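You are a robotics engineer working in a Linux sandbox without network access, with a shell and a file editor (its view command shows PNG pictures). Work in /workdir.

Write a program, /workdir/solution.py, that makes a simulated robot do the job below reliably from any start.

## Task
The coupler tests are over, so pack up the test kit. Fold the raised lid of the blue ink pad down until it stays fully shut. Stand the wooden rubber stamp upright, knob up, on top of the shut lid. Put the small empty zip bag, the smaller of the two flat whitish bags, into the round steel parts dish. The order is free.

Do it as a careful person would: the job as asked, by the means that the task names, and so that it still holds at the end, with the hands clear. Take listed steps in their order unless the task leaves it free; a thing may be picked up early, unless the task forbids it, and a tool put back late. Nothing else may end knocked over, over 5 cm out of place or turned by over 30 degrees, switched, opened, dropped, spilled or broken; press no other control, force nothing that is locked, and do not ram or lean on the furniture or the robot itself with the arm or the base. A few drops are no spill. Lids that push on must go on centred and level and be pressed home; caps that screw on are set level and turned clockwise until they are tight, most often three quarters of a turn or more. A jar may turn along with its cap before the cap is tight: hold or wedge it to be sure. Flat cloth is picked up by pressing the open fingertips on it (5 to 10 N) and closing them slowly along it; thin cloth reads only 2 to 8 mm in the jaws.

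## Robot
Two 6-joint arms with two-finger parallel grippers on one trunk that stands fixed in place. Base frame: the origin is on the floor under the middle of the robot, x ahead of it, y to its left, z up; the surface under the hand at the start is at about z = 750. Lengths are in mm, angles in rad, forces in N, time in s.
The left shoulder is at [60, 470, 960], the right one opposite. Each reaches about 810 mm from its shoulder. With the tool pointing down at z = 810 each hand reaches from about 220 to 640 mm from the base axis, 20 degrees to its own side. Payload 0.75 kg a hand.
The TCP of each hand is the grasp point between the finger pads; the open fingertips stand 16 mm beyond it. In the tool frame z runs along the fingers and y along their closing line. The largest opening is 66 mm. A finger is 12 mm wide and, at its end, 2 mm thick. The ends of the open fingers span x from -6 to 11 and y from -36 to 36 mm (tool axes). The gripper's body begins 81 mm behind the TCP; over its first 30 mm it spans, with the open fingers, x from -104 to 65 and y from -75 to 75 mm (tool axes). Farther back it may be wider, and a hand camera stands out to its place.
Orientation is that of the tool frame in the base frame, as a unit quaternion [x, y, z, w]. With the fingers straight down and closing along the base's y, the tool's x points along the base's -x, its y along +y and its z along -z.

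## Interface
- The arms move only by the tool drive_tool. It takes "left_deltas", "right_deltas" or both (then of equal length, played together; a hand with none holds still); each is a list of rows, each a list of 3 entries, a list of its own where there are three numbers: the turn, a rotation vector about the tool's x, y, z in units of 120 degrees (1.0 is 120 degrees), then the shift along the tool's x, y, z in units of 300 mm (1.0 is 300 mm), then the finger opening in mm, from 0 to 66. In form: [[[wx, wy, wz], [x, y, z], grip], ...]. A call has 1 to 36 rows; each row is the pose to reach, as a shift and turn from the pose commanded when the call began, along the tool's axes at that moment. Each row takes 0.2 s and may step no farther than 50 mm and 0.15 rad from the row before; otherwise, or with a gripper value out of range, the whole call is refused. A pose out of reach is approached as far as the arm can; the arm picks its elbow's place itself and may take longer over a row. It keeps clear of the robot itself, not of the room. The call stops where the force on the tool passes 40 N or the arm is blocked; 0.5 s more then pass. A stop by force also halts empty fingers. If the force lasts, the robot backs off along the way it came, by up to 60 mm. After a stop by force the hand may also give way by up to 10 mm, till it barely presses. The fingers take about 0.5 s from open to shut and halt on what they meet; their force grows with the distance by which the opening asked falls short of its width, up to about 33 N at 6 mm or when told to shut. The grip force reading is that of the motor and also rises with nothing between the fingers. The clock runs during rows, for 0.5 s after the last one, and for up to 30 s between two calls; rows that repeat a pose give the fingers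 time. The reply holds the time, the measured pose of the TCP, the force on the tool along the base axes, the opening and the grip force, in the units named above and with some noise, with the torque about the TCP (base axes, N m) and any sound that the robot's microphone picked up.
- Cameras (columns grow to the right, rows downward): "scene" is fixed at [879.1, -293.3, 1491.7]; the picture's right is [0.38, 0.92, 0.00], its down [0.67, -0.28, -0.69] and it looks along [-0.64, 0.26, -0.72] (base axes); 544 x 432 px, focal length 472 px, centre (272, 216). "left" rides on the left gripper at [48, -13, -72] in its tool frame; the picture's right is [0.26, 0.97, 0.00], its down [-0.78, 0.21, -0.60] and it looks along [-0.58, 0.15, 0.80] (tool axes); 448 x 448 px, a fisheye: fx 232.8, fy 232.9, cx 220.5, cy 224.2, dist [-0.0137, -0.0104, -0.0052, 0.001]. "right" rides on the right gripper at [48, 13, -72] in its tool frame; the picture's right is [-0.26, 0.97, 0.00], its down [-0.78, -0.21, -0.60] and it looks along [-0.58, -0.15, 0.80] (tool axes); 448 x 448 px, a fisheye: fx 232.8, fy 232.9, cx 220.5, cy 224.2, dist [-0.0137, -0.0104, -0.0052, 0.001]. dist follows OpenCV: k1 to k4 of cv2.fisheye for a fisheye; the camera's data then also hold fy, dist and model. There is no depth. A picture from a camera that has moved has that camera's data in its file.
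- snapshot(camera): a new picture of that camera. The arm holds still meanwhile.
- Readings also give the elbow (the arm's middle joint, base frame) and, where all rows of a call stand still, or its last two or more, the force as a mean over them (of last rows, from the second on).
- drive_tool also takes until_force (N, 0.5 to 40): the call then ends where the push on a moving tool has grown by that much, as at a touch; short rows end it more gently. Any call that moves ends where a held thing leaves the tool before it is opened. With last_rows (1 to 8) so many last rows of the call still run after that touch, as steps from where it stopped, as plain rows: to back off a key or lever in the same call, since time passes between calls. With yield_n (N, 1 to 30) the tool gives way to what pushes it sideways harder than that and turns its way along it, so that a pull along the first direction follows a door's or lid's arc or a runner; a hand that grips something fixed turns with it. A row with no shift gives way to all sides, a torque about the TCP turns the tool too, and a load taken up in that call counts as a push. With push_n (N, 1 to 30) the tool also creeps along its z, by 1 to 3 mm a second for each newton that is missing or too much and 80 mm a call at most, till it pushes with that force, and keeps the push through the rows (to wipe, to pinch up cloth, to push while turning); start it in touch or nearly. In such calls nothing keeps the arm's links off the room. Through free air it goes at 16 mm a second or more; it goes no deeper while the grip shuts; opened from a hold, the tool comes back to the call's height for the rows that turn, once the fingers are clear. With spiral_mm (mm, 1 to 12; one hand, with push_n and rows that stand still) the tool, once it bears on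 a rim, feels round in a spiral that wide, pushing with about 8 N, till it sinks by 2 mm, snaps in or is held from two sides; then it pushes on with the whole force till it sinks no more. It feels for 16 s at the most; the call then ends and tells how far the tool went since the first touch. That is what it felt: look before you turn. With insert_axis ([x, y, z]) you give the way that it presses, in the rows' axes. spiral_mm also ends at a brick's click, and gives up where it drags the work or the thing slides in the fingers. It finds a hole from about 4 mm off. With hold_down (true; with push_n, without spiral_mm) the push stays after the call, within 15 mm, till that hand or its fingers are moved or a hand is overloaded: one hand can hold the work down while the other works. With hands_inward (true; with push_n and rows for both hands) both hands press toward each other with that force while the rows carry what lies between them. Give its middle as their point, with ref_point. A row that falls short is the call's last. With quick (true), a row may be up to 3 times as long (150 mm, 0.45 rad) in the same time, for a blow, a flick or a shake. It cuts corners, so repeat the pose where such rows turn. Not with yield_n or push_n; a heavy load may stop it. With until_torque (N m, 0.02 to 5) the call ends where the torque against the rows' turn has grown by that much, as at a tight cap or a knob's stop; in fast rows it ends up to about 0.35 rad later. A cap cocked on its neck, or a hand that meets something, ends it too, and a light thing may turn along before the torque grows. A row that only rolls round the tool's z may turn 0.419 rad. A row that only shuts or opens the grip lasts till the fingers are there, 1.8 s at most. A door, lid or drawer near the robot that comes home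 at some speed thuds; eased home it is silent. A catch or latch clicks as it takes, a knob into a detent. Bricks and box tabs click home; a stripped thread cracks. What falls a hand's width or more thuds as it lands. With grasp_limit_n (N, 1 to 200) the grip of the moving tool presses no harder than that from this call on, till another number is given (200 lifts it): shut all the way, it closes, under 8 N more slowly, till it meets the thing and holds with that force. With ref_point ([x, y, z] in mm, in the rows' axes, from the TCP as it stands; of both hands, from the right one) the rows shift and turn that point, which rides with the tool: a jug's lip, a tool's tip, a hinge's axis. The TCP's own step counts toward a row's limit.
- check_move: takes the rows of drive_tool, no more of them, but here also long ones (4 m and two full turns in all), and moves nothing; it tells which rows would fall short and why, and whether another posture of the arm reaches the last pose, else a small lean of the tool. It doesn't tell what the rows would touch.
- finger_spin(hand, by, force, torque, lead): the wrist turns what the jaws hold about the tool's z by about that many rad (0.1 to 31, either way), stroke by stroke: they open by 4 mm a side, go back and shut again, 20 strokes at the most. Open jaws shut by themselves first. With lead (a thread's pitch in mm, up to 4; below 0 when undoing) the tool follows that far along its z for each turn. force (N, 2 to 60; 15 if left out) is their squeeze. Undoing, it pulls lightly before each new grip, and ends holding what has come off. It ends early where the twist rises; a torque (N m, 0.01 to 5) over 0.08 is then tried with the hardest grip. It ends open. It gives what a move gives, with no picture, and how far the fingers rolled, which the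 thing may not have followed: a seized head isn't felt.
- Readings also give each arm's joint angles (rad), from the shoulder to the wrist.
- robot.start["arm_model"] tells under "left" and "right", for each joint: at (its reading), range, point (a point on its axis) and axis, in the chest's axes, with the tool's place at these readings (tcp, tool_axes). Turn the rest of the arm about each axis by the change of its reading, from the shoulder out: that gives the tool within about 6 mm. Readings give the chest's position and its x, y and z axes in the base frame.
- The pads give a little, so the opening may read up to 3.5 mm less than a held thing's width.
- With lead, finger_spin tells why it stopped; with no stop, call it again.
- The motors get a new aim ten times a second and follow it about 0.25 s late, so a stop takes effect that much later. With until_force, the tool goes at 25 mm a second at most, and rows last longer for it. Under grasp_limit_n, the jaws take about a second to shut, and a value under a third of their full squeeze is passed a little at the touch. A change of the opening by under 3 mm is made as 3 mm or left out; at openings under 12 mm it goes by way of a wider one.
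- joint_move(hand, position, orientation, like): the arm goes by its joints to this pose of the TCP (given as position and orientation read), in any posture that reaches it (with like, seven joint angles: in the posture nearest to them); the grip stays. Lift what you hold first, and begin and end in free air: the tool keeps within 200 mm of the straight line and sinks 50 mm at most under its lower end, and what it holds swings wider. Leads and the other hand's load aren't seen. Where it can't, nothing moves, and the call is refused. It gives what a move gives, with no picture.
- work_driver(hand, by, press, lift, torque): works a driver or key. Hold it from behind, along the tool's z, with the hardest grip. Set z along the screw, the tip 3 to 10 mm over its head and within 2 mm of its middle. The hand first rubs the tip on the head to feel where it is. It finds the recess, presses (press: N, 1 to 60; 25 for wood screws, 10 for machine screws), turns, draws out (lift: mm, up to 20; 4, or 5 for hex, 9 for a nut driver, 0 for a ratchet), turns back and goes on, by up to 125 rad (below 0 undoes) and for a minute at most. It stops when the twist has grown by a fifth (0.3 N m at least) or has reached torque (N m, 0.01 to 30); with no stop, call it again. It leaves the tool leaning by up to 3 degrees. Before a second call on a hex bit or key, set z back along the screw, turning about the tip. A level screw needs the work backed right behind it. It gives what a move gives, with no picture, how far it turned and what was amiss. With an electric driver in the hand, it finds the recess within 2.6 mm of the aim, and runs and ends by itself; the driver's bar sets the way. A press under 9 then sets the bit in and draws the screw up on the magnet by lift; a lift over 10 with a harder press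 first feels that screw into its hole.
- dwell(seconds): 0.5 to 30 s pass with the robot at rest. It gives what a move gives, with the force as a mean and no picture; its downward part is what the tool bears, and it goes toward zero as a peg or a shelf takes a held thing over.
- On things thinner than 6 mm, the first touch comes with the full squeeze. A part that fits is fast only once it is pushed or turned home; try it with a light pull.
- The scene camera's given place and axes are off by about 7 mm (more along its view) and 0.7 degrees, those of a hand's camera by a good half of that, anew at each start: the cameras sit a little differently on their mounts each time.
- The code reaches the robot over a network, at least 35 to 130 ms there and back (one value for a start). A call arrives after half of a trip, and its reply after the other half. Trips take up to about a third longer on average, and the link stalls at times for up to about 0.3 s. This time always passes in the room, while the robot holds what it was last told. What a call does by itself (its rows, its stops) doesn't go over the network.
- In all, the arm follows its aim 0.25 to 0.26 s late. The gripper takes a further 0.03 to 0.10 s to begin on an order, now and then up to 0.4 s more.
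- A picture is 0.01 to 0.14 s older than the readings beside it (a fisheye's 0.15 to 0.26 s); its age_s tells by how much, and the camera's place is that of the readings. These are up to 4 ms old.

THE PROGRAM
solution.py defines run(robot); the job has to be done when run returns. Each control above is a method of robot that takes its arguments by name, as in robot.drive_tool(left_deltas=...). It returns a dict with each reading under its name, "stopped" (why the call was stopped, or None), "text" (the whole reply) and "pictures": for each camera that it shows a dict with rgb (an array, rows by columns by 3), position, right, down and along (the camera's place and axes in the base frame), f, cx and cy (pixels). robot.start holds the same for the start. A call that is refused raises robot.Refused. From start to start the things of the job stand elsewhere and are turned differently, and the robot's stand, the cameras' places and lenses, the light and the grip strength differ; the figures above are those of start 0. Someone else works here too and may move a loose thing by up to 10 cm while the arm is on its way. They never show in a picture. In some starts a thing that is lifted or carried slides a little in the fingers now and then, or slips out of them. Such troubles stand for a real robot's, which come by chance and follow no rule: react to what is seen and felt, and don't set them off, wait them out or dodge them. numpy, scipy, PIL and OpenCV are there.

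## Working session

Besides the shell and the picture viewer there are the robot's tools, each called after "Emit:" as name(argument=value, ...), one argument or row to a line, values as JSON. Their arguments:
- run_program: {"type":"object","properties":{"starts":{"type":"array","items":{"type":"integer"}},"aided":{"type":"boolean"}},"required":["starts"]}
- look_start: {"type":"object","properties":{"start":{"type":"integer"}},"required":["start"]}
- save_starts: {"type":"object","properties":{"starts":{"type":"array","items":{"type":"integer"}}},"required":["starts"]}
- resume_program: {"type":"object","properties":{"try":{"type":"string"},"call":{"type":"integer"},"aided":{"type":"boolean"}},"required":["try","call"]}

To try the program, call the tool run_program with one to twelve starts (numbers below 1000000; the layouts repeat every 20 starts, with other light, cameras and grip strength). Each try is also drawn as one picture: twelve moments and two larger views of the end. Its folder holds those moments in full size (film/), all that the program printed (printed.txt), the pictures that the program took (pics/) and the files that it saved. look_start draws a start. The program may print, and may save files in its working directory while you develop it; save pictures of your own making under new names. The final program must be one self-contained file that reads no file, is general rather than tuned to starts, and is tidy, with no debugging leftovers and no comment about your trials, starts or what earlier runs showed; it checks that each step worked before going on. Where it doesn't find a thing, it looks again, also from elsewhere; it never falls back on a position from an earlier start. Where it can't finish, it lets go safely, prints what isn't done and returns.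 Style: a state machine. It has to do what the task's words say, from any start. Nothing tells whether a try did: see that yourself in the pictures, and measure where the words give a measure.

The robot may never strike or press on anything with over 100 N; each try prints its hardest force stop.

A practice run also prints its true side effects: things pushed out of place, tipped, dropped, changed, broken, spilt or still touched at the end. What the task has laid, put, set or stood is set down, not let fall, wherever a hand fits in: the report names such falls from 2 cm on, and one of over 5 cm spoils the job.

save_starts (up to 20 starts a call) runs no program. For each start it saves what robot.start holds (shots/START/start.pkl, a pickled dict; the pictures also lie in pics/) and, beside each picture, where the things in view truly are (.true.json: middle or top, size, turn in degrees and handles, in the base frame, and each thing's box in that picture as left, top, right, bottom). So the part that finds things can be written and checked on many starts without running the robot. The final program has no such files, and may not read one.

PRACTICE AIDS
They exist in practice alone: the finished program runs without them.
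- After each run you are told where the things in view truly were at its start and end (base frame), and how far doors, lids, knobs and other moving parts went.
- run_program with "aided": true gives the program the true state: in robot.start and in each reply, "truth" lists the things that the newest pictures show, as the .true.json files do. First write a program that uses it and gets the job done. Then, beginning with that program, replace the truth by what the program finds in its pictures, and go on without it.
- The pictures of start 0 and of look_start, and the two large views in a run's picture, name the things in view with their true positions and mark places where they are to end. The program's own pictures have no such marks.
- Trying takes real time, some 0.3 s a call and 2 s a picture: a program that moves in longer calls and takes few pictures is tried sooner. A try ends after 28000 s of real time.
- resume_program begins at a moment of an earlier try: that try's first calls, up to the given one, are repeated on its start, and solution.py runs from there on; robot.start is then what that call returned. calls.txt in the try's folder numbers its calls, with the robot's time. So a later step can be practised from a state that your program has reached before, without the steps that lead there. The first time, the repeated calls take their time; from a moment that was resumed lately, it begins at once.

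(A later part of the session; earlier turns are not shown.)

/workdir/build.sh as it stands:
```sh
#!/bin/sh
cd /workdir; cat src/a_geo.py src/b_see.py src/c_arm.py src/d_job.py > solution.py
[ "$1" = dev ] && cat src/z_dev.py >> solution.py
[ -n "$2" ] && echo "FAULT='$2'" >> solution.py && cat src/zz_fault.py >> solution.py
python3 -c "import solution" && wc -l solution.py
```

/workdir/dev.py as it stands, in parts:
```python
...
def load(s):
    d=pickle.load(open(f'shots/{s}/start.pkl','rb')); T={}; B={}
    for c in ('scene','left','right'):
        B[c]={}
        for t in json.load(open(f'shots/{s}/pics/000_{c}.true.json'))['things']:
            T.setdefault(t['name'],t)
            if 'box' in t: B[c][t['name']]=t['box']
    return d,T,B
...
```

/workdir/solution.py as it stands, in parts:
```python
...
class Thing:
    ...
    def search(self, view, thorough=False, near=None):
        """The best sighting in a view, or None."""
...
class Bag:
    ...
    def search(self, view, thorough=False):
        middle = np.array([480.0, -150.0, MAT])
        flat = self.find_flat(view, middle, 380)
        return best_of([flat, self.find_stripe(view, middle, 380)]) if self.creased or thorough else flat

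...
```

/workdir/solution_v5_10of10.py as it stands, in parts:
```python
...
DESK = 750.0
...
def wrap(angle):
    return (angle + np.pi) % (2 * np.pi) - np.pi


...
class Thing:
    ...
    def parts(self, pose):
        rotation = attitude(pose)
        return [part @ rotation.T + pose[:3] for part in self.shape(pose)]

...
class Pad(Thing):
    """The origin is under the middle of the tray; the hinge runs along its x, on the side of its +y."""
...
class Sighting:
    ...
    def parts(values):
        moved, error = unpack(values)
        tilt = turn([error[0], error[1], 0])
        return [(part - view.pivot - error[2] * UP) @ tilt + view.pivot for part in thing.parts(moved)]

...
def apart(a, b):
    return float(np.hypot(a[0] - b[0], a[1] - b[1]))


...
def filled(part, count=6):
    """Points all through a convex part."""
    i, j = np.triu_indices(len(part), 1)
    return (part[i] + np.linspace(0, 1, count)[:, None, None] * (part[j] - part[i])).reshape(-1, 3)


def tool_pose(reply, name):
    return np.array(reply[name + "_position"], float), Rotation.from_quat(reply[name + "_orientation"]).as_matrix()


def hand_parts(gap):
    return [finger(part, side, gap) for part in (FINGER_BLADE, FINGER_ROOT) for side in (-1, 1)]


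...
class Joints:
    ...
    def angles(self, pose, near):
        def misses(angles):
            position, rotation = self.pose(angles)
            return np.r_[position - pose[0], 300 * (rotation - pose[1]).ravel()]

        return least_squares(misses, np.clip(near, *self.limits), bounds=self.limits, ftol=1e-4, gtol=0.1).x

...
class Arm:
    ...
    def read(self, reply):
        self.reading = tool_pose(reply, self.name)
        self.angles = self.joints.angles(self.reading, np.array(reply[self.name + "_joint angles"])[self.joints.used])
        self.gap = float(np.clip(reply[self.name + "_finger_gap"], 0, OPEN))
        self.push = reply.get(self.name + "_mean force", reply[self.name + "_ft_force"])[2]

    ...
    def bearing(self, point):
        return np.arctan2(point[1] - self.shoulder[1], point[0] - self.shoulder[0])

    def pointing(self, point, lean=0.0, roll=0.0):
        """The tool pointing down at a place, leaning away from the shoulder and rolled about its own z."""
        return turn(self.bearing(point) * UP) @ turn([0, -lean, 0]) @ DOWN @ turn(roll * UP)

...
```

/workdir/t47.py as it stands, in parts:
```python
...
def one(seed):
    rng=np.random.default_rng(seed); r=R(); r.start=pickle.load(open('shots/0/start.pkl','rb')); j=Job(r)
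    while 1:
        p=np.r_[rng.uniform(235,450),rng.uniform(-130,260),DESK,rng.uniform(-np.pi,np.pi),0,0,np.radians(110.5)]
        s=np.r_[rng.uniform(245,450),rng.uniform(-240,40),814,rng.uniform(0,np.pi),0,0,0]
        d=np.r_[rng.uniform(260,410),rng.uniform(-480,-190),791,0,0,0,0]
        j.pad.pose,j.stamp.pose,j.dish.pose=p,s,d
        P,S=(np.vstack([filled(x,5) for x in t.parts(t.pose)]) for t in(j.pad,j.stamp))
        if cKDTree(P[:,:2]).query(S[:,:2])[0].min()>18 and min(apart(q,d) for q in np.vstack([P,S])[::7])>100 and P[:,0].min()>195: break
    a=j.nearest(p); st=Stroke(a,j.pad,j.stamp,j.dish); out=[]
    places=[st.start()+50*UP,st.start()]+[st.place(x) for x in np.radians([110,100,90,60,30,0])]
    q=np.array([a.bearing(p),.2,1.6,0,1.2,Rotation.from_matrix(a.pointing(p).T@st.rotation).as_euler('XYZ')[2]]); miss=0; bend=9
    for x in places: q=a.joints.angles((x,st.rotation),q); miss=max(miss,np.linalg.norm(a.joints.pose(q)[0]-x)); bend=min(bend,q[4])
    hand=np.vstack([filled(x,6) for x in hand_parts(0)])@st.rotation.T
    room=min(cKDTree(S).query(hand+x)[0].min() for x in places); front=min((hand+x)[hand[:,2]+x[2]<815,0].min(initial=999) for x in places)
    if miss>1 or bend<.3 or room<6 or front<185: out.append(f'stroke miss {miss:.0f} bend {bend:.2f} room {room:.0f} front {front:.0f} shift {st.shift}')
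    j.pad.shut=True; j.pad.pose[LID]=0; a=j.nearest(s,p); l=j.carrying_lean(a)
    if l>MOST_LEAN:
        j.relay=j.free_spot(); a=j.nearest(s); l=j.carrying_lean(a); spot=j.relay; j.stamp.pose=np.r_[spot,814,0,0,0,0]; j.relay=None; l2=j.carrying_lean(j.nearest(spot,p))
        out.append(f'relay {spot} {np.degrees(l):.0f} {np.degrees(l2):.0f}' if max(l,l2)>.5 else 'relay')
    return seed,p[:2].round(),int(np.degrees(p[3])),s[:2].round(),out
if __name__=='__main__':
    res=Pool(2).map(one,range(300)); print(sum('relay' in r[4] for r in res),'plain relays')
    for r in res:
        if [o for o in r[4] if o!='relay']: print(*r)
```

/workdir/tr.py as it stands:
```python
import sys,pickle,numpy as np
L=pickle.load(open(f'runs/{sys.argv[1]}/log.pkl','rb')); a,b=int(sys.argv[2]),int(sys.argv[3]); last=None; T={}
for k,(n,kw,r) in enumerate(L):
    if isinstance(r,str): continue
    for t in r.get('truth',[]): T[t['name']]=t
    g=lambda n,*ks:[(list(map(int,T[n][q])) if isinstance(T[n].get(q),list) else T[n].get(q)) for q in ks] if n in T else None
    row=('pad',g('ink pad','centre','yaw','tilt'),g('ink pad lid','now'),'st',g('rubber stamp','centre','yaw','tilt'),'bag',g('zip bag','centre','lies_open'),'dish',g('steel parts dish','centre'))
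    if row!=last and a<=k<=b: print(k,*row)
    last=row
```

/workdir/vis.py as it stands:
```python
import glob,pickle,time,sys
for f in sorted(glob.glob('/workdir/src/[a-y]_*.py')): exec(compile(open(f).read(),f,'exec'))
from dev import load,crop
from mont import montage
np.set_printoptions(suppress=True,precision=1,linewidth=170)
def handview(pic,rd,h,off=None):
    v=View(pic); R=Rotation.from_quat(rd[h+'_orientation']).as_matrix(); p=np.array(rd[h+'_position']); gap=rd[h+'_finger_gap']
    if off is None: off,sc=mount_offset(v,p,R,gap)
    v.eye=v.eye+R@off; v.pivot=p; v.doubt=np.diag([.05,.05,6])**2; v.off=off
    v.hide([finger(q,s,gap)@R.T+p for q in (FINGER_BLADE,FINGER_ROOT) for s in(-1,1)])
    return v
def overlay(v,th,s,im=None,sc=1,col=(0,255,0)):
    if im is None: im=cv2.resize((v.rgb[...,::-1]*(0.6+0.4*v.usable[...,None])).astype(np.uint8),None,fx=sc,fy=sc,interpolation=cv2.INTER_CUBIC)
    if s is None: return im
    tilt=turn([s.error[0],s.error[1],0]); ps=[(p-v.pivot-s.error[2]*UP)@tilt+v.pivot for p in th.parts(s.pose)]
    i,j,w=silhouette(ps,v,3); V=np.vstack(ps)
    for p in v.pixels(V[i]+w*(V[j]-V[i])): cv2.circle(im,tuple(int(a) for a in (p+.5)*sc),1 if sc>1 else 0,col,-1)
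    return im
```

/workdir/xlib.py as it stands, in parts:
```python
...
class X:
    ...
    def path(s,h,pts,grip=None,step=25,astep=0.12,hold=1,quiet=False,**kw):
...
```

```bash
cd /workdir; cat > t48.py <<'E'
import pickle,glob,numpy as np,os
np.set_printoptions(suppress=True,precision=0,linewidth=200)
for d in sorted(glob.glob('runs/0*')):
    if not os.path.exists(d+'/log.pkl'): continue
    try: L=pickle.load(open(d+'/log.pkl','rb'))
    except Exception: continue
    seq=[]
    for k,(n,kw,r) in enumerate(L):
        if not isinstance(r,dict): continue
        t=[t for t in r.get('truth',[]) if t['name']=='ink pad']
        if t: seq.append((k,r['time_s'],np.array(t[0]['centre']),t[0].get('turn_deg',t[0].get('turn')),r,t[0]))
    for a,b in zip(seq,seq[1:]):
        if np.linalg.norm(a[2]-b[2])>12:
            h=min(('left','right'),key=lambda h:np.linalg.norm(b[4][h+'_position']-a[2]))
            print(d[5:],a[0],b[0],'t',a[1],b[1],a[2][:2],'d',(b[2]-a[2])[:2],round(np.linalg.norm(b[2]-a[2])),'end',(seq[-1][2]-a[2])[:2],a[3],b[3],seq[-1][3],'hand',np.array(a[4][h+'_position'])-a[2],np.array(b[4][h+'_position'])-a[2])
print(seq[0][5])
E
python3 t48.py; grep -v scene runs/018_start28/printed.txt | cut -c1-130 | head -24
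```

```text
start 24.5 [234.7, 256.4, 858.4] [9.3, -9.9, -5.1] [295.0, 181.0, 757.0] 42.0 0 110.5
row 25.4 [235.0, 254.7, 856.8] [5.4, -5.4, 0.7] [295.0, 181.0, 757.0] 42.0 0 110.5
row 26.4 [235.4, 252.2, 854.1] [2.0, 0.3, 7.5] [295.0, 181.0, 757.0] 42.0 0 110.5
row 27.3 [234.3, 251.9, 847.0] [2.1, -0.9, 7.0] [295.0, 181.0, 757.0] 42.0 0 110.5
row 28.1 [234.3, 251.8, 840.5] [2.0, -1.3, 6.9] [295.0, 181.0, 757.0] 42.0 0 110.5
row 29.0 [234.1, 251.0, 833.9] [2.0, -1.2, 7.1] [295.0, 181.0, 757.0] 42.0 0 110.5
row 29.9 [234.2, 250.2, 827.9] [1.2, -1.1, 6.5] [295.0, 181.0, 757.0] 42.0 0 110.5
row 30.7 [233.6, 250.8, 821.0] [1.0, -0.5, 6.7] [295.0, 181.0, 757.0] 42.0 0 110.5
row 31.6 [233.8, 250.0, 814.4] [2.7, -1.9, 7.1] [295.0, 181.0, 757.0] 42.0 0 110.5
up 33.6 [222.9, 255.5, 901.0] [1.6, -0.7, -10.5] [297.0, 106.0, 757.0] 23.0 0 112.4Traceback (most recent call last):
  File "/workdir/t48.py", line 8, in <module>
    for k,(n,kw,r) in enumerate(L):
          ^^^^^^^^
ValueError: too many values to unpack (expected 3)
```

```bash
cd /workdir; sed -i 's/for k,(n,kw,r) in enumerate(L):/for k,e in enumerate(L):\n        r=e[-1]/' t48.py; python3 t48.py; cat runs/018_start28/solution.py; echo ------; cat runs/019_start28/solution.py; echo -----; cat runs/020_start28/calls.txt | tail -5;  cat runs/019_start28/calls.txt
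```

```text
import numpy as np
def show(tag,r):
    t={x['name']:x for x in r.get('truth',[])}
    print(tag,r.get('time_s'),r.get('left_position'),r.get('left_ft_force'),t.get('ink pad',{}).get('centre'),t.get('ink pad',{}).get('yaw'),t.get('ink pad',{}).get('tilt'),t.get('ink pad lid',{}).get('now'))
def run(robot):
    show('start',robot.start)
    show('scene',robot.snapshot(camera='scene'))
    for k in range(8):
        show('row',robot.drive_tool(left_deltas=[[[0,0,0],[-0.6/300,0.65/300,6.7/300],0]]))
        show('scene',robot.snapshot(camera='scene'))
    for k in range(4): show('scene',robot.snapshot(camera='scene'))
    show('up',robot.drive_tool(left_deltas=[[[0,0,0],[0,0,-20*k/300],0] for k in range(1,6)]))
------
def run(robot):
    robot.dwell(seconds=0.5)
-----
14 52.7 s drive_tool
15 52.7 s snapshot
16 55.5 s drive_tool
17 55.6 s snapshot
18 56.7 s dwell
1 10.3 s drive_tool
2 17.3 s drive_tool
3 17.4 s snapshot
4 24.4 s drive_tool
5 24.5 s snapshot
6 27.2 s drive_tool
7 27.3 s snapshot
8 31.1 s drive_tool
9 33.3 s drive_tool
10 33.4 s snapshot
11 42.1 s drive_tool
12 45.3 s drive_tool
13 45.4 s snapshot
14 52.7 s drive_tool
15 52.7 s snapshot
16 55.5 s drive_tool
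17 55.6 s snapshot
18 57.5 s drive_tool
19 59.1 s drive_tool
20 60.7 s drive_tool
21 61.8 s dwellTraceback (most recent call last):
  File "/workdir/t48.py", line 9, in <module>
    r=e[-1]
      ~^^^^
KeyError: -1
```

```bash
cd /workdir; sed -i 's/        r=e\[-1\]/        r=e[-1] if isinstance(e,tuple) else None/' t48.py; python3 t48.py; tail -8 runs/018_start28/printed.txt | cut -c1-130
```

```text
scene None None None [295.0, 181.0, 757.0] 42.0 0 110.5
row 31.6 [233.8, 250.0, 814.4] [2.7, -1.9, 7.1] [295.0, 181.0, 757.0] 42.0 0 110.5
scene None None None [295.0, 181.0, 757.0] 42.0 0 110.5
scene None None None [295.0, 174.0, 757.0] 40.0 0 111.9
scene None None None [296.0, 151.0, 757.0] 34.0 0 112.4
scene None None None [296.0, 129.0, 757.0] 28.0 0 112.4
scene None None None [296.0, 119.0, 757.0] 25.0 0 112.4
up 33.6 [222.9, 255.5, 901.0] [1.6, -0.7, -10.5] [297.0, 106.0, 757.0] 23.0 0 112.4Traceback (most recent call last):
  File "/workdir/t48.py", line 12, in <module>
    if t: seq.append((k,r['time_s'],np.array(t[0]['centre']),t[0].get('turn_deg',t[0].get('turn')),r,t[0]))
                        ~^^^^^^^^^^
KeyError: 'time_s'
```

```bash
cd /workdir; sed -i "s/r\['time_s'\],/r.get('time_s'),/; s/t\[0\].get('turn_deg',t\[0\].get('turn'))/t[0].get('yaw')/" t48.py; python3 - <<'E'
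s=open('/workdir/t48.py').read()
s=s.replace("        t=[t for t","        if 'left_position' in r: last=r\n        t=[t for t").replace(",r,t[0]))",",last,t[0]))")
open('/workdir/t48.py','w').write(s)
E
python3 t48.py
```

```text
008_start13 4 5 t 8.9 10.5 [294. 109.] d [  6. -60.] 60 end [ -13. -124.] -27.0 -16.0 -16.0 hand [42. 76. 74.] [40. 78. 43.]
012_start10 5 6 t None 21.5 [350. 109.] d [-16.  76.] 78 end [-19.  78.] -141.0 -157.0 -158.0 hand [ 68. -78. 103.] [ 66. -75.  54.]
012_start4 7 8 t None 27.0 [410.  98.] d [-18.   4.] 18 end [-30.  11.] -114.0 -111.0 -110.0 hand [ 93. -38.  54.] [ 80. -28.  29.]
014_start27 5 6 t None 25.5 [336. 136.] d [ 6. 74.] 74 end [ 7. 74.] -146.0 -164.0 -164.0 hand [ 52. -88. 105.] [ 53. -81.  54.]
014_start28 5 6 t None 26.9 [295. 181.] d [ 16. -89.] 90 end [ 19. -94.] 42.0 24.0 23.0 hand [-60.  73.  93.] [-61.  69.  56.]
016_start28 5 6 t None 27.2 [295. 181.] d [  2. -65.] 65 end [  4. -79.] 42.0 24.0 22.0 hand [-60.  75. 101.] [-61.  70.  56.]
022_start34 5 6 t None 28.0 [289.  73.] d [54. 63.] 83 end [55. 63.] 160.0 149.0 149.0 hand [-35. -90. 107.] [-32. -89.  53.]
027_start48 5 6 t None 27.8 [295. 181.] d [ 55. -64.] 84 end [ 57. -67.] 42.0 41.0 41.0 hand [-62.  72. 102.] [-62.  69.  56.]
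029_start64 10 11 t None 36.3 [410.  98.] d [-3. 67.] 67 end [-2. 66.] -114.0 -129.0 -129.0 hand [ 92. -37.  52.] [ 84. -34.  53.]
031_start68 5 6 t None 28.4 [295. 181.] d [ -4. -71.] 71 end [ -2. -72.] 42.0 22.0 22.0 hand [-60.  73. 102.] [-61.  69.  56.]
031_start70 5 6 t None 23.1 [350. 109.] d [-72.  30.] 78 end [-71.  31.] -141.0 -127.0 -127.0 hand [ 67. -78. 104.] [ 66. -71.  56.]
031_start72 7 8 t None 27.9 [269.  56.] d [-33. -31.] 45 end [-32. -33.] -78.0 -63.0 -63.0 hand [96. 25. 52.] [89. 25. 52.]
031_start73 5 6 t None 25.1 [294. 109.] d [ 12. -58.] 59 end [ 13. -62.] -27.0 -15.0 -15.0 hand [ 47.  75. 101.] [40. 75. 51.]
{'name': 'ink pad', 'centre': [274.0, 111.0, 757.0], 'size': [110.0, 70.0, 14.0], 'yaw': -30.0, 'tilt': 0, 'foot_top_z': [750.0, 764.0]}
```

```bash
cd /workdir; python3 tr.py 031_start68 0 200 | cut -c1-60 | awk 'NR<8||NR%5==0' | head -14; grep -n "==" runs/031_start68/out.txt | sed -n 4,24p | cut -d: -f2 | tr '\n' ';'; printf 'def run(robot):\n    robot.dwell(seconds=0.5)\n' > solution.py
```

```text
0 pad [[295, 181, 757], 42.0, 0] [110.5] st [[309, -108, 788
6 pad [[291, 110, 757], 22.0, 0] [112.2] st [[309, -108, 788
19 pad [[292, 110, 757], 22.0, 0] [110.5] st [[309, -108, 78
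20 pad [[292, 110, 757], 22.0, 0] [107.3] st [[309, -108, 78
21 pad [[292, 110, 757], 22.0, 0] [103.4] st [[309, -108, 78
22 pad [[292, 110, 757], 22.0, 0] [98.3] st [[309, -108, 788
24 pad [[292, 110, 757], 22.0, 0] [94.5] st [[309, -108, 788
27 pad [[292, 109, 757], 22.0, 0] [79.3] st [[309, -108, 788
32 pad [[292, 109, 757], 22.0, 0] [55.8] st [[309, -108, 788
39 pad [[292, 109, 757], 22.0, 0] [26.0] st [[309, -108, 788
44 pad [[292, 109, 757], 22.0, 0] [4.2] st [[309, -108, 788]
49 pad [[293, 107, 757], 22.0, 0] [-0.0] st [[309, -108, 788
66 pad [[293, 107, 757], 22.0, 0] [-0.0] st [[293, 106, 814]
72 pad [[293, 108, 757], 22.0, 0] [-0.0] st [[292, 107, 806]
0 == reach_lid right;7 == recover left;7 == get_clear left;8 == choose left;8 == search left;8 == reach_lid left;10 == recover left;10 == get_clear left;10 == choose left;10 == search left;10 == reach_lid left;17 == fold_lid left;45 == press_lid left;51 == choose left;51 == search left;51 == reach_stamp left;55 == approach_knob right;59 == grip_stamp right;62 == carry_stamp right;64 == set_stamp right;78 == check_stamp right;
```

Emit:
resume_program(
  try="031_start68",
  call=8,
  aided=true,
)

```text
start 68: the program ran to its end; ended at 34 s after 1 calls; force stops 0; side effects: none; picture: runs/032_start68/film.png
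truly, at the start (base frame, mm): ink pad lid middle [258.0, 222.0, 790.0], turned to 110.5 degrees (shut 0.0, open 178.0); rubber stamp middle [309.0, -108.0, 788.0], turned -66.0 degrees; ink pad middle [295.0, 181.0, 757.0], turned 42.0 degrees; zip bag middle [613.0, -152.0, 754.0], its own corners [[586.0, -129.0, 753.0], [594.0, -181.0, 754.0], [639.0, -174.0, 754.0], [632.0, -123.0, 753.0]], 100% lying open; dish top [299.0, -399.0, 764.0], turned 73.0 degrees; tweezers middle [503.0, 184.0, 757.0], turned -58.0 degrees; tweezers leg middle [505.0, 189.0, 757.0], turned to -0.0 degrees (shut 0.0, open 5.0); black height gauge middle [529.0, -89.0, 763.0], turned -154.0 degrees; scratched height gauge middle [545.0, -31.0, 759.0], turned 180.0 degrees; studded height gauge middle [566.0, -66.0, 759.0], turned -82.0 degrees; cross screwdriver middle [620.0, 360.0, 765.0], turned -4.0 degrees; steel parts dish middle [299.0, -399.0, 771.0], turned 73.0 degrees; grey height gauge middle [586.0, -24.0, 760.0], turned -53.0 degrees; coupler box middle [583.0, 4.0, 754.0], turned -132.0 degrees; blister pack middle [643.0, 69.0, 756.0], turned -96.0 degrees; brown height gauge middle [620.0, -21.0, 761.0], turned 0.0 degrees
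truly, at the end (base frame, mm): ink pad lid middle [270.0, 162.0, 790.0], turned to 112.2 degrees (shut 0.0, open 178.0); rubber stamp middle [309.0, -108.0, 788.0], turned -66.0 degrees; ink pad middle [291.0, 110.0, 757.0], turned 22.0 degrees; zip bag middle [613.0, -152.0, 754.0], its own corners [[586.0, -129.0, 753.0], [594.0, -181.0, 754.0], [639.0, -174.0, 754.0], [632.0, -123.0, 753.0]], 100% lying open; dish top [299.0, -399.0, 764.0], turned 73.0 degrees; steel parts dish middle [299.0, -399.0, 771.0], turned 73.0 degrees; sprue offcut middle [313.0, -395.0, 765.0], turned 108.0 degrees; tweezers middle [503.0, 184.0, 757.0], turned -58.0 degrees; tweezers leg middle [505.0, 189.0, 757.0], turned to -0.0 degrees (shut 0.0, open 5.0); model shunter middle [510.0, -585.0, 794.0], turned -90.0 degrees; speed knob middle [621.0, -612.0, 818.0], turned to 0.0 degrees (shut 0.0, open 270.0); leaflet bag middle [580.0, -320.0, 753.0], its own corners [[540.0, -279.0, 753.0], [536.0, -356.0, 753.0], [619.0, -362.0, 753.0], [624.0, -284.0, 753.0]], 100% lying open; cross screwdriver middle [620.0, 360.0, 765.0], turned -4.0 degrees; open wagon middle [510.0, -770.0, 785.0], turned -90.0 degrees
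truly, parts that move: ink pad lid turns from 0 (shut) to 178 (open) degrees: 110.5 at the start, 110.5 to 112.2 on the way, 112.2 at the end; tweezers leg turns from 0 (shut) to 5 (open) degrees: -0 at the start, -0 to -0 on the way, -0 at the end; speed knob turns from 0 (shut) to 270 (open) degrees: 0 at the start, 0 to 0 on the way, 0 at the end
```

Emit:
resume_program(
  try="031_start68",
  call=17,
)

```text
start 68: the program ran to its end; ended at 59 s after 1 calls; force stops 0; side effects: none; picture: runs/033_start68/film.png
truly, at the start (base frame, mm): ink pad lid middle [258.0, 222.0, 790.0], turned to 110.5 degrees (shut 0.0, open 178.0); rubber stamp middle [309.0, -108.0, 788.0], turned -66.0 degrees; ink pad middle [295.0, 181.0, 757.0], turned 42.0 degrees; zip bag middle [613.0, -152.0, 754.0], its own corners [[586.0, -129.0, 753.0], [594.0, -181.0, 754.0], [639.0, -174.0, 754.0], [632.0, -123.0, 753.0]], 100% lying open; dish top [299.0, -399.0, 764.0], turned 73.0 degrees; tweezers middle [503.0, 184.0, 757.0], turned -58.0 degrees; tweezers leg middle [505.0, 189.0, 757.0], turned to -0.0 degrees (shut 0.0, open 5.0); black height gauge middle [529.0, -89.0, 763.0], turned -154.0 degrees; scratched height gauge middle [545.0, -31.0, 759.0], turned 180.0 degrees; studded height gauge middle [566.0, -66.0, 759.0], turned -82.0 degrees; cross screwdriver middle [620.0, 360.0, 765.0], turned -4.0 degrees; steel parts dish middle [299.0, -399.0, 771.0], turned 73.0 degrees; grey height gauge middle [586.0, -24.0, 760.0], turned -53.0 degrees; coupler box middle [583.0, 4.0, 754.0], turned -132.0 degrees; blister pack middle [643.0, 69.0, 756.0], turned -96.0 degrees; brown height gauge middle [620.0, -21.0, 761.0], turned 0.0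 degrees
truly, at the end (base frame, mm): ink pad lid middle [270.0, 162.0, 790.0], turned to 112.2 degrees (shut 0.0, open 178.0); rubber stamp middle [309.0, -108.0, 788.0], turned -66.0 degrees; ink pad middle [291.0, 110.0, 757.0], turned 22.0 degrees; zip bag middle [613.0, -152.0, 754.0], its own corners [[586.0, -129.0, 753.0], [594.0, -181.0, 754.0], [639.0, -174.0, 754.0], [632.0, -123.0, 753.0]], 100% lying open; dish top [299.0, -399.0, 764.0], turned 73.0 degrees; tweezers middle [503.0, 184.0, 757.0], turned -58.0 degrees; steel parts dish middle [299.0, -399.0, 771.0], turned 73.0 degrees; sprue offcut middle [313.0, -395.0, 765.0], turned 108.0 degrees; model shunter middle [510.0, -585.0, 794.0], turned -90.0 degrees; scratched height gauge middle [545.0, -31.0, 759.0], turned 180.0 degrees; coupler box middle [583.0, 4.0, 754.0], turned -132.0 degrees; cross screwdriver middle [620.0, 360.0, 765.0], turned -4.0 degrees; small screwdriver middle [540.0, 505.0, 754.0], turned 28.0 degrees; black height gauge middle [529.0, -89.0, 763.0], turned -154.0 degrees; grey height gauge middle [586.0, -24.0, 760.0], turned -53.0 degrees; blister pack middle [643.0, 69.0, 756.0], turned -96.0 degrees
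truly, parts that move: ink pad lid turns from 0 (shut) to 178 (open) degrees: 110.5 at the start, 110.5 to 112.2 on the way, 112.2 at the end; tweezers leg turns from 0 (shut) to 5 (open) degrees: -0 at the start, -0 to -0 on the way, -0 at the end; speed knob turns from 0 (shut) to 270 (open) degrees: 0 at the start, 0 to 0 on the way, 0 at the end
```

Emit:
resume_program(
  try="031_start68",
  call=27,
)

```text
start 68: the program ran to its end; ended at 73 s after 1 calls; force stops 0; side effects: ink pad was pushed out of place; ink pad lid is still touched; picture: runs/034_start68/film.png
truly, at the start (base frame, mm): ink pad lid middle [258.0, 222.0, 790.0], turned to 110.5 degrees (shut 0.0, open 178.0); rubber stamp middle [309.0, -108.0, 788.0], turned -66.0 degrees; ink pad middle [295.0, 181.0, 757.0], turned 42.0 degrees; zip bag middle [613.0, -152.0, 754.0], its own corners [[586.0, -129.0, 753.0], [594.0, -181.0, 754.0], [639.0, -174.0, 754.0], [632.0, -123.0, 753.0]], 100% lying open; dish top [299.0, -399.0, 764.0], turned 73.0 degrees; tweezers middle [503.0, 184.0, 757.0], turned -58.0 degrees; tweezers leg middle [505.0, 189.0, 757.0], turned to -0.0 degrees (shut 0.0, open 5.0); black height gauge middle [529.0, -89.0, 763.0], turned -154.0 degrees; scratched height gauge middle [545.0, -31.0, 759.0], turned 180.0 degrees; studded height gauge middle [566.0, -66.0, 759.0], turned -82.0 degrees; cross screwdriver middle [620.0, 360.0, 765.0], turned -4.0 degrees; steel parts dish middle [299.0, -399.0, 771.0], turned 73.0 degrees; grey height gauge middle [586.0, -24.0, 760.0], turned -53.0 degrees; coupler box middle [583.0, 4.0, 754.0], turned -132.0 degrees; blister pack middle [643.0, 69.0, 756.0], turned -96.0 degrees; brown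 height gauge middle [620.0, -21.0, 761.0], turned 0.0 degrees
truly, at the end (base frame, mm): ink pad lid middle [278.0, 143.0, 796.0], turned to 79.1 degrees (shut 0.0, open 178.0); rubber stamp middle [309.0, -108.0, 788.0], turned -66.0 degrees; ink pad middle [292.0, 109.0, 757.0], turned 22.0 degrees; zip bag middle [613.0, -152.0, 754.0], its own corners [[586.0, -129.0, 753.0], [594.0, -181.0, 754.0], [639.0, -174.0, 754.0], [632.0, -123.0, 753.0]], 100% lying open; dish top [299.0, -399.0, 764.0], turned 73.0 degrees; tweezers middle [503.0, 184.0, 757.0], turned -58.0 degrees; steel parts dish middle [299.0, -399.0, 771.0], turned 73.0 degrees; sprue offcut middle [313.0, -395.0, 765.0], turned 108.0 degrees; model shunter middle [510.0, -585.0, 794.0], turned -90.0 degrees; scratched height gauge middle [545.0, -31.0, 759.0], turned 180.0 degrees; coupler box middle [583.0, 4.0, 754.0], turned -132.0 degrees; black height gauge middle [529.0, -89.0, 763.0], turned -154.0 degrees; grey height gauge middle [586.0, -24.0, 760.0], turned -53.0 degrees; studded height gauge middle [566.0, -66.0, 759.0], turned -82.0 degrees; blister pack middle [643.0, 69.0, 756.0], turned -96.0 degrees; brown height gauge middle [620.0, -21.0, 761.0], turned 0.0 degrees
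truly, parts that move: ink pad lid turns from 0 (shut) to 178 (open) degrees: 110.5 at the start, 79.1 to 112.2 on the way, 79.1 at the end; tweezers leg turns from 0 (shut) to 5 (open) degrees: -0 at the start, -0 to -0 on the way, -0 at the end
```

```bash
cd /workdir; cp solution_v5_10of10.py solution.py; cat > t49.py <<'E'
import pickle,numpy as np
from solution import *
np.set_printoptions(suppress=True,precision=0,linewidth=200)
for d,flag in [('012_start10',0),('014_start27',0),('014_start28',1),('016_start28',1),('022_start34',0),('027_start48',0),('029_start64',0),('031_start68',1),('031_start70',0),('031_start72',0),('031_start73',0)]:
    L=pickle.load(open(f'runs/{d}/log.pkl','rb')); seq=[]
    for k,e in enumerate(L):
        r=e[-1]
        if not isinstance(r,dict): continue
        if 'left_position' in r: last=r
        t=[t for t in r.get('truth',[]) if t['name']=='ink pad']
        if t: seq.append((k,np.r_[t[0]['centre'][:2],DESK,np.radians(t[0]['yaw']),0,0,np.radians(111)],last))
    j=next(i for i in range(1,len(seq)) if apart(seq[i][1],seq[0][1])>12)
    a,b,e=seq[0][1],seq[min(j+3,len(seq)-1)][1],seq[-1][1]; P=Pad(); r=seq[j][2]
    h=min(('left','right'),key=lambda h:apart(r[h+'_position'],a)); p,R=tool_pose(r,h)
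    hand=cKDTree(np.vstack([filled(x,12) for x in hand_parts(0)])@R.T+p)
    gaps=[]
    for s in np.linspace(0,1,6):
        q=a+s*(b-a); q[3]=a[3]+s*wrap(b[3]-a[3]); gaps.append(hand.query(np.vstack([filled(x,25) for x in P.parts(q)]))[0].min())
    far=[np.linalg.norm(x-y,axis=1).max() for x,y in zip(P.parts(a),P.parts(e))]
    print(d,'FLAG' if flag else '    ','slide',round(apart(a,b)),'turn',round(np.degrees(wrap(b[3]-a[3]))),'after',round(apart(b,e),1),'corner',round(far[0]),'lid',round(far[-1]),'gap',np.array(gaps))
E
python3 t49.py
```

```text
012_start10      slide 78 turn -16 after 3.6 corner 99 lid 94 gap [14. 27. 37. 45. 54. 64.]
014_start27      slide 74 turn -18 after 1.0 corner 95 lid 86 gap [13. 25. 37. 45. 53. 62.]
014_start28 FLAG slide 90 turn -18 after 5.8 corner 117 lid 110 gap [ 6. 20. 27. 35. 47. 59.]
016_start28 FLAG slide 75 turn -19 after 4.5 corner 102 lid 92 gap [ 6. 17. 25. 29. 36. 45.]
022_start34      slide 83 turn -11 after 1.0 corner 96 lid 93 gap [10. 25. 39. 49. 61. 73.]
027_start48      slide 84 turn -1 after 3.6 corner 89 lid 89 gap [ 6. 22. 32. 44. 57. 71.]
029_start64      slide 67 turn -15 after 1.4 corner 82 lid 68 gap [ 2.  7. 13. 15. 19. 22.]
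031_start68 FLAG slide 71 turn -20 after 2.2 corner 95 lid 84 gap [ 5. 14. 22. 25. 30. 38.]
031_start70      slide 78 turn 14 after 1.4 corner 93 lid 88 gap [13. 26. 39. 48. 57. 68.]
031_start72      slide 45 turn 15 after 2.2 corner 63 lid 57 gap [ 8. 17. 24. 32. 36. 40.]
031_start73      slide 59 turn 12 after 4.1 corner 77 lid 70 gap [ 1.  9. 18. 27. 36. 43.]
```

```bash
cd /workdir; python3 - <<'E'
s=open('t47.py').read()
s=s[:s.index("if __name__")]+'''if __name__=='__main__':
    n=0
    for r in Pool(2).imap_unordered(one,range(200)):
        n+=1
        if [o for o in r[4] if o!='relay']: print(n,*r,flush=True)
    print('done',n)
'''
open('t47.py','w').write(s)
E
OMP_NUM_THREADS=1 OPENBLAS_NUM_THREADS=1 timeout 560 python3 t47.py
```

```text
3 3 [296. 123.] 70 [ 305. -240.] ['stroke miss 82 bend 0.31 room 316 front 214 shift 42']
4 2 [294. 126.] 22 [ 276. -119.] ['stroke miss 61 bend 0.52 room 179 front 249 shift 0']
5 5 [408. 185.] 5 [ 304. -225.] ['stroke miss 120 bend 0.18 room 344 front 388 shift 0', 'relay']
6 4 [438.  69.] 171 [262. -70.] ['stroke miss 6 bend -1.15 room 88 front 374 shift 0']
10 9 [425. 226.] 74 [359.  19.] ['stroke miss 65 bend 0.54 room 138 front 326 shift 0']
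14 13 [421. 204.] 111 [ 299. -218.] ['stroke miss 139 bend 0.08 room 304 front 327 shift 0', 'relay']
15 14 [335.  93.] 88 [258. -59.] ['stroke miss 134 bend 0.13 room 86 front 235 shift 0']
22 21 [403. 106.] 75 [263. -63.] ['stroke miss 92 bend 0.47 room 129 front 305 shift 0']
25 24 [306.  28.] 26 [349. -82.] ['stroke miss 68 bend 0.67 room 64 front 252 shift 0']
28 28 [418. 215.] 95 [ 252. -226.] ['stroke miss 109 bend 0.22 room 348 front 318 shift 0', 'relay']
30 29 [399. 249.] 39 [ 371. -175.] ['stroke miss 63 bend 0.49 room 336 front 331 shift 0', 'relay']
31 30 [366. 160.] 2 [ 426. -196.] ['stroke miss 112 bend 0.20 room 295 front 345 shift 0', 'relay']
34 33 [330.  92.] 146 [297. -75.] ['stroke miss 2 bend -1.19 room 48 front 272 shift 0']
35 34 [347. 246.] 148 [384. -27.] ['stroke miss 2 bend -0.94 room 137 front 290 shift 0']
37 35 [409. 223.] 112 [278.  34.] ['stroke miss 136 bend 0.07 room 94 front 315 shift 0']
41 40 [392. 140.] 159 [257. -47.] ['stroke miss 2 bend -1.21 room 102 front 351 shift 0']
44 43 [325.  46.] 163 [ 428. -162.] ['stroke miss 3 bend -1.28 room 110 front 271 shift 0']
46 45 [358.  76.] 94 [411. -97.] ['stroke miss 145 bend 0.10 room 101 front 258 shift 0']
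48 48 [318. 102.] 4 [387. -57.] ['stroke miss 83 bend 0.43 room 114 front 298 shift 0']
51 50 [404. 195.] 17 [ 445. -174.] ['stroke miss 91 bend 0.33 room 301 front 369 shift 0', 'relay']
53 52 [367.  94.] 7 [246. -86.] ['stroke miss 91 bend 0.45 room 138 front 347 shift 0']
56 55 [362.  68.] 173 [ 321. -119.] ['stroke miss 3 bend -1.28 room 67 front 303 shift 0']
58 57 [382.  53.] 122 [ 315. -130.] ['stroke miss 2 bend -1.25 room 69 front 296 shift 0']
63 62 [366. 162.] 101 [304. -46.] ['stroke miss 135 bend 0.08 room 122 front 267 shift 0']
66 65 [370.  59.] 146 [320. -85.] ['stroke miss 2 bend -1.32 room 33 front 312 shift 0']
69 68 [339. 201.] 62 [373.  33.] ['stroke miss 61 bend 0.47 room 88 front 247 shift 0']
70 69 [360.  75.] 131 [ 396. -107.] ['stroke miss 2 bend -1.20 room 92 front 282 shift 0']
71 71 [289.  76.] 93 [ 375. -183.] ['stroke miss 145 bend 0.05 room 188 front 189 shift 0']
76 74 [427.  73.] 63 [382. -82.] ['stroke miss 73 bend 0.69 room 83 front 336 shift 0']
79 78 [325. 227.] 6 [ 417. -136.] ['stroke miss 106 bend 0.13 room 308 front 305 shift 0', 'relay']
81 80 [351.  97.] 56 [ 398. -203.] ['stroke miss 68 bend 0.60 room 212 front 265 shift 0']
85 84 [392. 221.] 89 [ 426. -176.] ['stroke miss 96 bend 0.25 room 309 front 292 shift 0', 'relay']
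90 89 [359. 170.] 83 [249. -89.] ['stroke miss 101 bend 0.23 room 197 front 258 shift 0']
91 90 [315. 136.] 6 [331. -45.] ['stroke miss 82 bend 0.37 room 130 front 295 shift 0']
92 91 [296. 225.] 114 [305.  -6.] ['stroke miss 2 bend -0.89 room 114 front 216 shift -30']
95 94 [287. 178.] 79 [ 254. -148.] ['stroke miss 109 bend 0.13 room 240 front 187 shift 0']
97 96 [392. 156.] 17 [345. -91.] ['stroke miss 81 bend 0.46 room 173 front 356 shift 0']
98 97 [380.  39.] 7 [ 446. -190.] ['stroke miss 90 bend 0.59 room 176 front 359 shift 0']
100 99 [344.  90.] 4 [444. -68.] ['stroke miss 90 bend 0.42 room 117 front 323 shift 0']
101 101 [438.  10.] 102 [ 366. -158.] ['stroke miss 130 bend 0.06 room 90 front 336 shift 0']
109 108 [330. 111.] 11 [ 359. -125.] ['stroke miss 72 bend 0.52 room 185 front 302 shift 0']
110 109 [352. 198.] 90 [313. -72.] ['stroke miss 112 bend 0.15 room 192 front 251 shift 0']
111 110 [435.  70.] 76 [ 348. -173.] ['stroke miss 95 bend 0.47 room 180 front 337 shift 0']
116 115 [386. 105.] 15 [ 413. -240.] ['stroke miss 77 bend 0.58 room 287 front 353 shift 0']
117 116 [272. 212.] 164 [440. -98.] ['stroke miss 2 bend -0.96 room 212 front 239 shift 0']
120 119 [441. 156.] 114 [274. -28.] ['stroke miss 151 bend 0.06 room 110 front 348 shift 0']
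121 121 [ 281. -118.] 100 [383.  24.] ['stroke miss 0 bend 0.76 room 96 front 182 shift 0']
125 124 [404. 176.] 168 [398. -56.] ['stroke miss 2 bend -1.19 room 105 front 377 shift 0']
131 131 [374. 104.] 11 [ 276. -217.] ['stroke miss 83 bend 0.51 room 263 front 347 shift 0', 'relay']
133 132 [266. 184.] 88 [426.  -6.] ['stroke miss 121 bend 0.06 room 160 front 165 shift 0']
135 134 [443.  67.] 15 [ 405. -155.] ['stroke miss 79 bend 0.55 room 154 front 388 shift 0']
139 138 [358. 176.] 21 [437.   2.] ['stroke miss 67 bend 0.50 room 137 front 317 shift 0']
141 140 [379. 112.] 74 [291. -71.] ['stroke miss 92 bend 0.43 room 123 front 281 shift 0']
143 142 [310.  48.] 19 [ 411. -177.] ['stroke miss 67 bend 0.63 room 178 front 269 shift 0']
144 143 [324. 251.] 2 [379. -42.] ['stroke miss 116 bend 0.07 room 241 front 302 shift 0']
148 147 [448. 175.] 47 [358. -23.] ['stroke miss 65 bend 0.64 room 133 front 368 shift 0']
149 148 [372.  84.] 85 [ 382. -132.] ['stroke miss 128 bend 0.21 room 138 front 271 shift 0']
150 149 [408. 213.] 34 [246. -36.] ['stroke miss 65 bend 0.53 room 207 front 347 shift 0']
151 150 [340.  96.] 170 [386. -76.] ['stroke miss 2 bend -1.28 room 53 front 316 shift 0']
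152 151 [341.  10.] 75 [ 386. -108.] ['stroke miss 125 bend 0.30 room 46 front 243 shift 0']
153 152 [305. 126.] 142 [379. -21.] ['stroke miss 2 bend -1.08 room 80 front 241 shift 0']
```

```bash
cd /workdir; python3 - <<'E'
s=open('t47.py').read()
a=s.index("    q=np.array([a.bearing(p)"); b=s.index("    for x in places: q=")
s=s[:a]+'''    _,tip,roll=Rotation.from_matrix(a.pointing(j.pad.pivot).T@st.rotation).as_euler('XYZ'); q=np.array([a.bearing(p),.2,1.6,0,1.2,0]); miss=0; bend=9
    for f in np.linspace(0,1,7): q=a.joints.angles((places[0],a.pointing(j.pad.pivot,-tip,f*roll)),q)
'''+s[b:]
s=s.replace("range(200)","range(150)")
open('t47.py','w').write(s)
E
OMP_NUM_THREADS=1 OPENBLAS_NUM_THREADS=1 timeout 570 python3 t47.py
```

```text
121 121 [ 281. -118.] 100 [383.  24.] ['stroke miss 0 bend 0.76 room 96 front 182 shift 0']
133 132 [266. 184.] 88 [426.  -6.] ['stroke miss 0 bend 0.67 room 160 front 165 shift 0']
done 150
```

```bash
cd /workdir; cat > t50.py <<'E'
import pickle,glob,re,sys,numpy as np
from solution import tool_pose
np.set_printoptions(suppress=True,precision=0,linewidth=200)
for d in sorted(sum((glob.glob(f'runs/{p}*') for p in sys.argv[1:]),[])):
    L=pickle.load(open(d+'/log.pkl','rb')); O=open(d+'/out.txt').read()
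    m=re.search(r'(\d+) == carry_stamp (\w+)',O); b=re.search(r'(\d+) == (check_stamp|choose)',O[m.end():]); h=m[2]; rel=[]; tl=[]
    for k in range(int(m[1])-1,int(b[1])):
        r=L[k][2]
        if h+'_position' in r: last=r
        t=[t for t in r.get('truth',[]) if t['name']=='rubber stamp']
        if t and last[h+'_finger_gap']<27 and last[h+'_finger_gap']>15:
            p,R=tool_pose(last,h); rel.append((t[0]['centre']-p)@R); tl.append(t[0]['tilt'])
    T={}
    for e in L:
        if isinstance(e[2],dict):
            for t in e[2].get('truth',[]): T[t['name']]=t
    off=np.hypot(*(np.array(T['rubber stamp']['centre'])-T['ink pad lid']['centre'])[:2])
    print(d[9:],np.ptp(rel,axis=0),max(tl),round(off),end=' | ')
E
python3 t50.py 026 027 028 031
```

```text
start40 [5. 2. 4.] 3 1 | start41 [4. 1. 6.] 2 281 | start42 [4. 2. 3.] 1 2 | start43 [2. 2. 4.] 2 3 | start44 [2. 1. 1.] 3 2 | start45 [1. 1. 1.] 2 3 | start46 [3. 2. 1.] 3 2 | start47 [2. 2. 6.] 2 2 | start41 [3. 2. 8.] 4 2 | start48 [3. 2. 6.] 3 2 | start49 [1. 1. 3.] 3 3 | start50 [5. 4. 9.] 5 3 | start51 [1. 2. 2.] 3 1 | start52 [4. 2. 8.] 2 1 | start53 [6. 3. 9.] 3 1 | start54 [6. 2. 8.] 2 3 | start29 [1. 1. 1.] 2 1 | start33 [7. 3. 8.] 2 2 | start55 [2. 2. 7.] 2 0 | start56 [1. 2. 1.] 1 1 | start57 [1. 1. 1.] 4 1 | start58 [1. 2. 2.] 6 1 | start59 [ 6.  5. 10.] 7 4 | start60 [6. 2. 3.] 3 0 | start67 [3. 2. 5.] 3 1 | start68 [3. 2. 3.] 2 1 | start69 [2. 2. 5.] 3 1 | start70 [ 8.  4. 12.] 5 3 | start71 [2. 1. 3.] 4 1 | start72 [3. 1. 5.] 2 1 | start73 [5. 3. 9.] 1 1 | start74 [3. 2. 7.] 3 1 | start75 [2. 1. 4.] 2 2 | start76 [2. 2. 2.] 1 4 | start77 [2. 2. 1.] 4 1 | start78 [2. 1. 2.] 5 0 | 
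```

```bash
cd /workdir; ./build.sh; python3 - <<'E'
import ast,collections
src=open('solution.py').read(); T=ast.parse(src)
loads=collections.Counter(); stores=collections.defaultdict(list)
for n in ast.walk(T):
    if isinstance(n,ast.Name): (loads.update([n.id]) if isinstance(n.ctx,ast.Load) else stores[n.id].append(n.lineno))
    elif isinstance(n,ast.Attribute): (loads.update([n.attr]) if isinstance(n.ctx,ast.Load) else stores[n.attr].append(n.lineno))
    elif isinstance(n,(ast.FunctionDef,ast.ClassDef)): stores[n.name].append(n.lineno)
    elif isinstance(n,ast.alias): stores[n.asname or n.name].append(0)
print({k:v for k,v in stores.items() if not loads[k] and k not in('_','__init__')})
for f in ast.walk(T):
    if isinstance(f,ast.FunctionDef):
        l={n.id for n in ast.walk(f) if isinstance(n,ast.Name) and isinstance(n.ctx,ast.Load)}
        s={n.id for n in ast.walk(f) if isinstance(n,ast.Name) and isinstance(n.ctx,ast.Store)}|{a.arg for a in f.args.args}
        u=s-l-{'_','self'}
        if u: print(f.name,f.lineno,u)
for i,l in enumerate(src.split('\n'),1):
    if len(l)>120: print(i,len(l),l.strip()[:140])
E
```

```text
1442 solution.py
{'run': [1432], 'X': [290], 'Y': [290], 'ROLL': [290], 'PITCH': [290]}
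shape 315 {'pose'}
can_rest 330 {'pose'}
170 126 offset = steps[best] + 0.5 * np.clip(0.5 * (before - after) / np.minimum(before - 2 * peak + after, -1e-6), -1, 1)
398 125 return self.shut and all(np.abs((point[:3] - self.pose[:3]) @ attitude(self.pose))[:2] < np.array([55, 35]) - margin)
432 132 ways = [(self.foot, 0, 0)] + [(self.knob, roll, 0) for roll in (90, -90)] + [(self.knob, 0, pitch) for pitch in (108, -108)]
610 121 sightings.append(Sighting(pose, scores[row, column] * min(1.0, 0.5 + 0.65 * self.rim_share(view, pose))))
633 123 return np.minimum(white[strip], 0.25).mean() + 0.3 * np.median(light[strip]) if strip.sum() > 40 else 0
796 127 if all(self.reaches(point, self.pointing(point, lean), min(560 + 50 * lean, 594) - self.ease) for point in points):
813 121 if reply["stopped"] or "out of reach" in reply["text"] or np.linalg.norm(self.aim[0] - self.reading[0]) > 70:
836 123 aims += line(aims[-1], self.joints.pose(stop + self.joints.lag(stop, sides) + self.extra_lag), 49.0, 0.147)
881 126 poses.append((place, self.pointing(place, max(share * (lean + tip) - tip, needed), spin + share * (roll - spin))))
1131 122 """One lean for both the knob and its goal, with reach to spare if the wrist allows; infinite if there is none."""
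1344 127 arm.go(*[(place, arm.pointing(place, self.lean(place + 20 * UP))) for place in way[:2]], (way[2], rotation), step=25.0)
```

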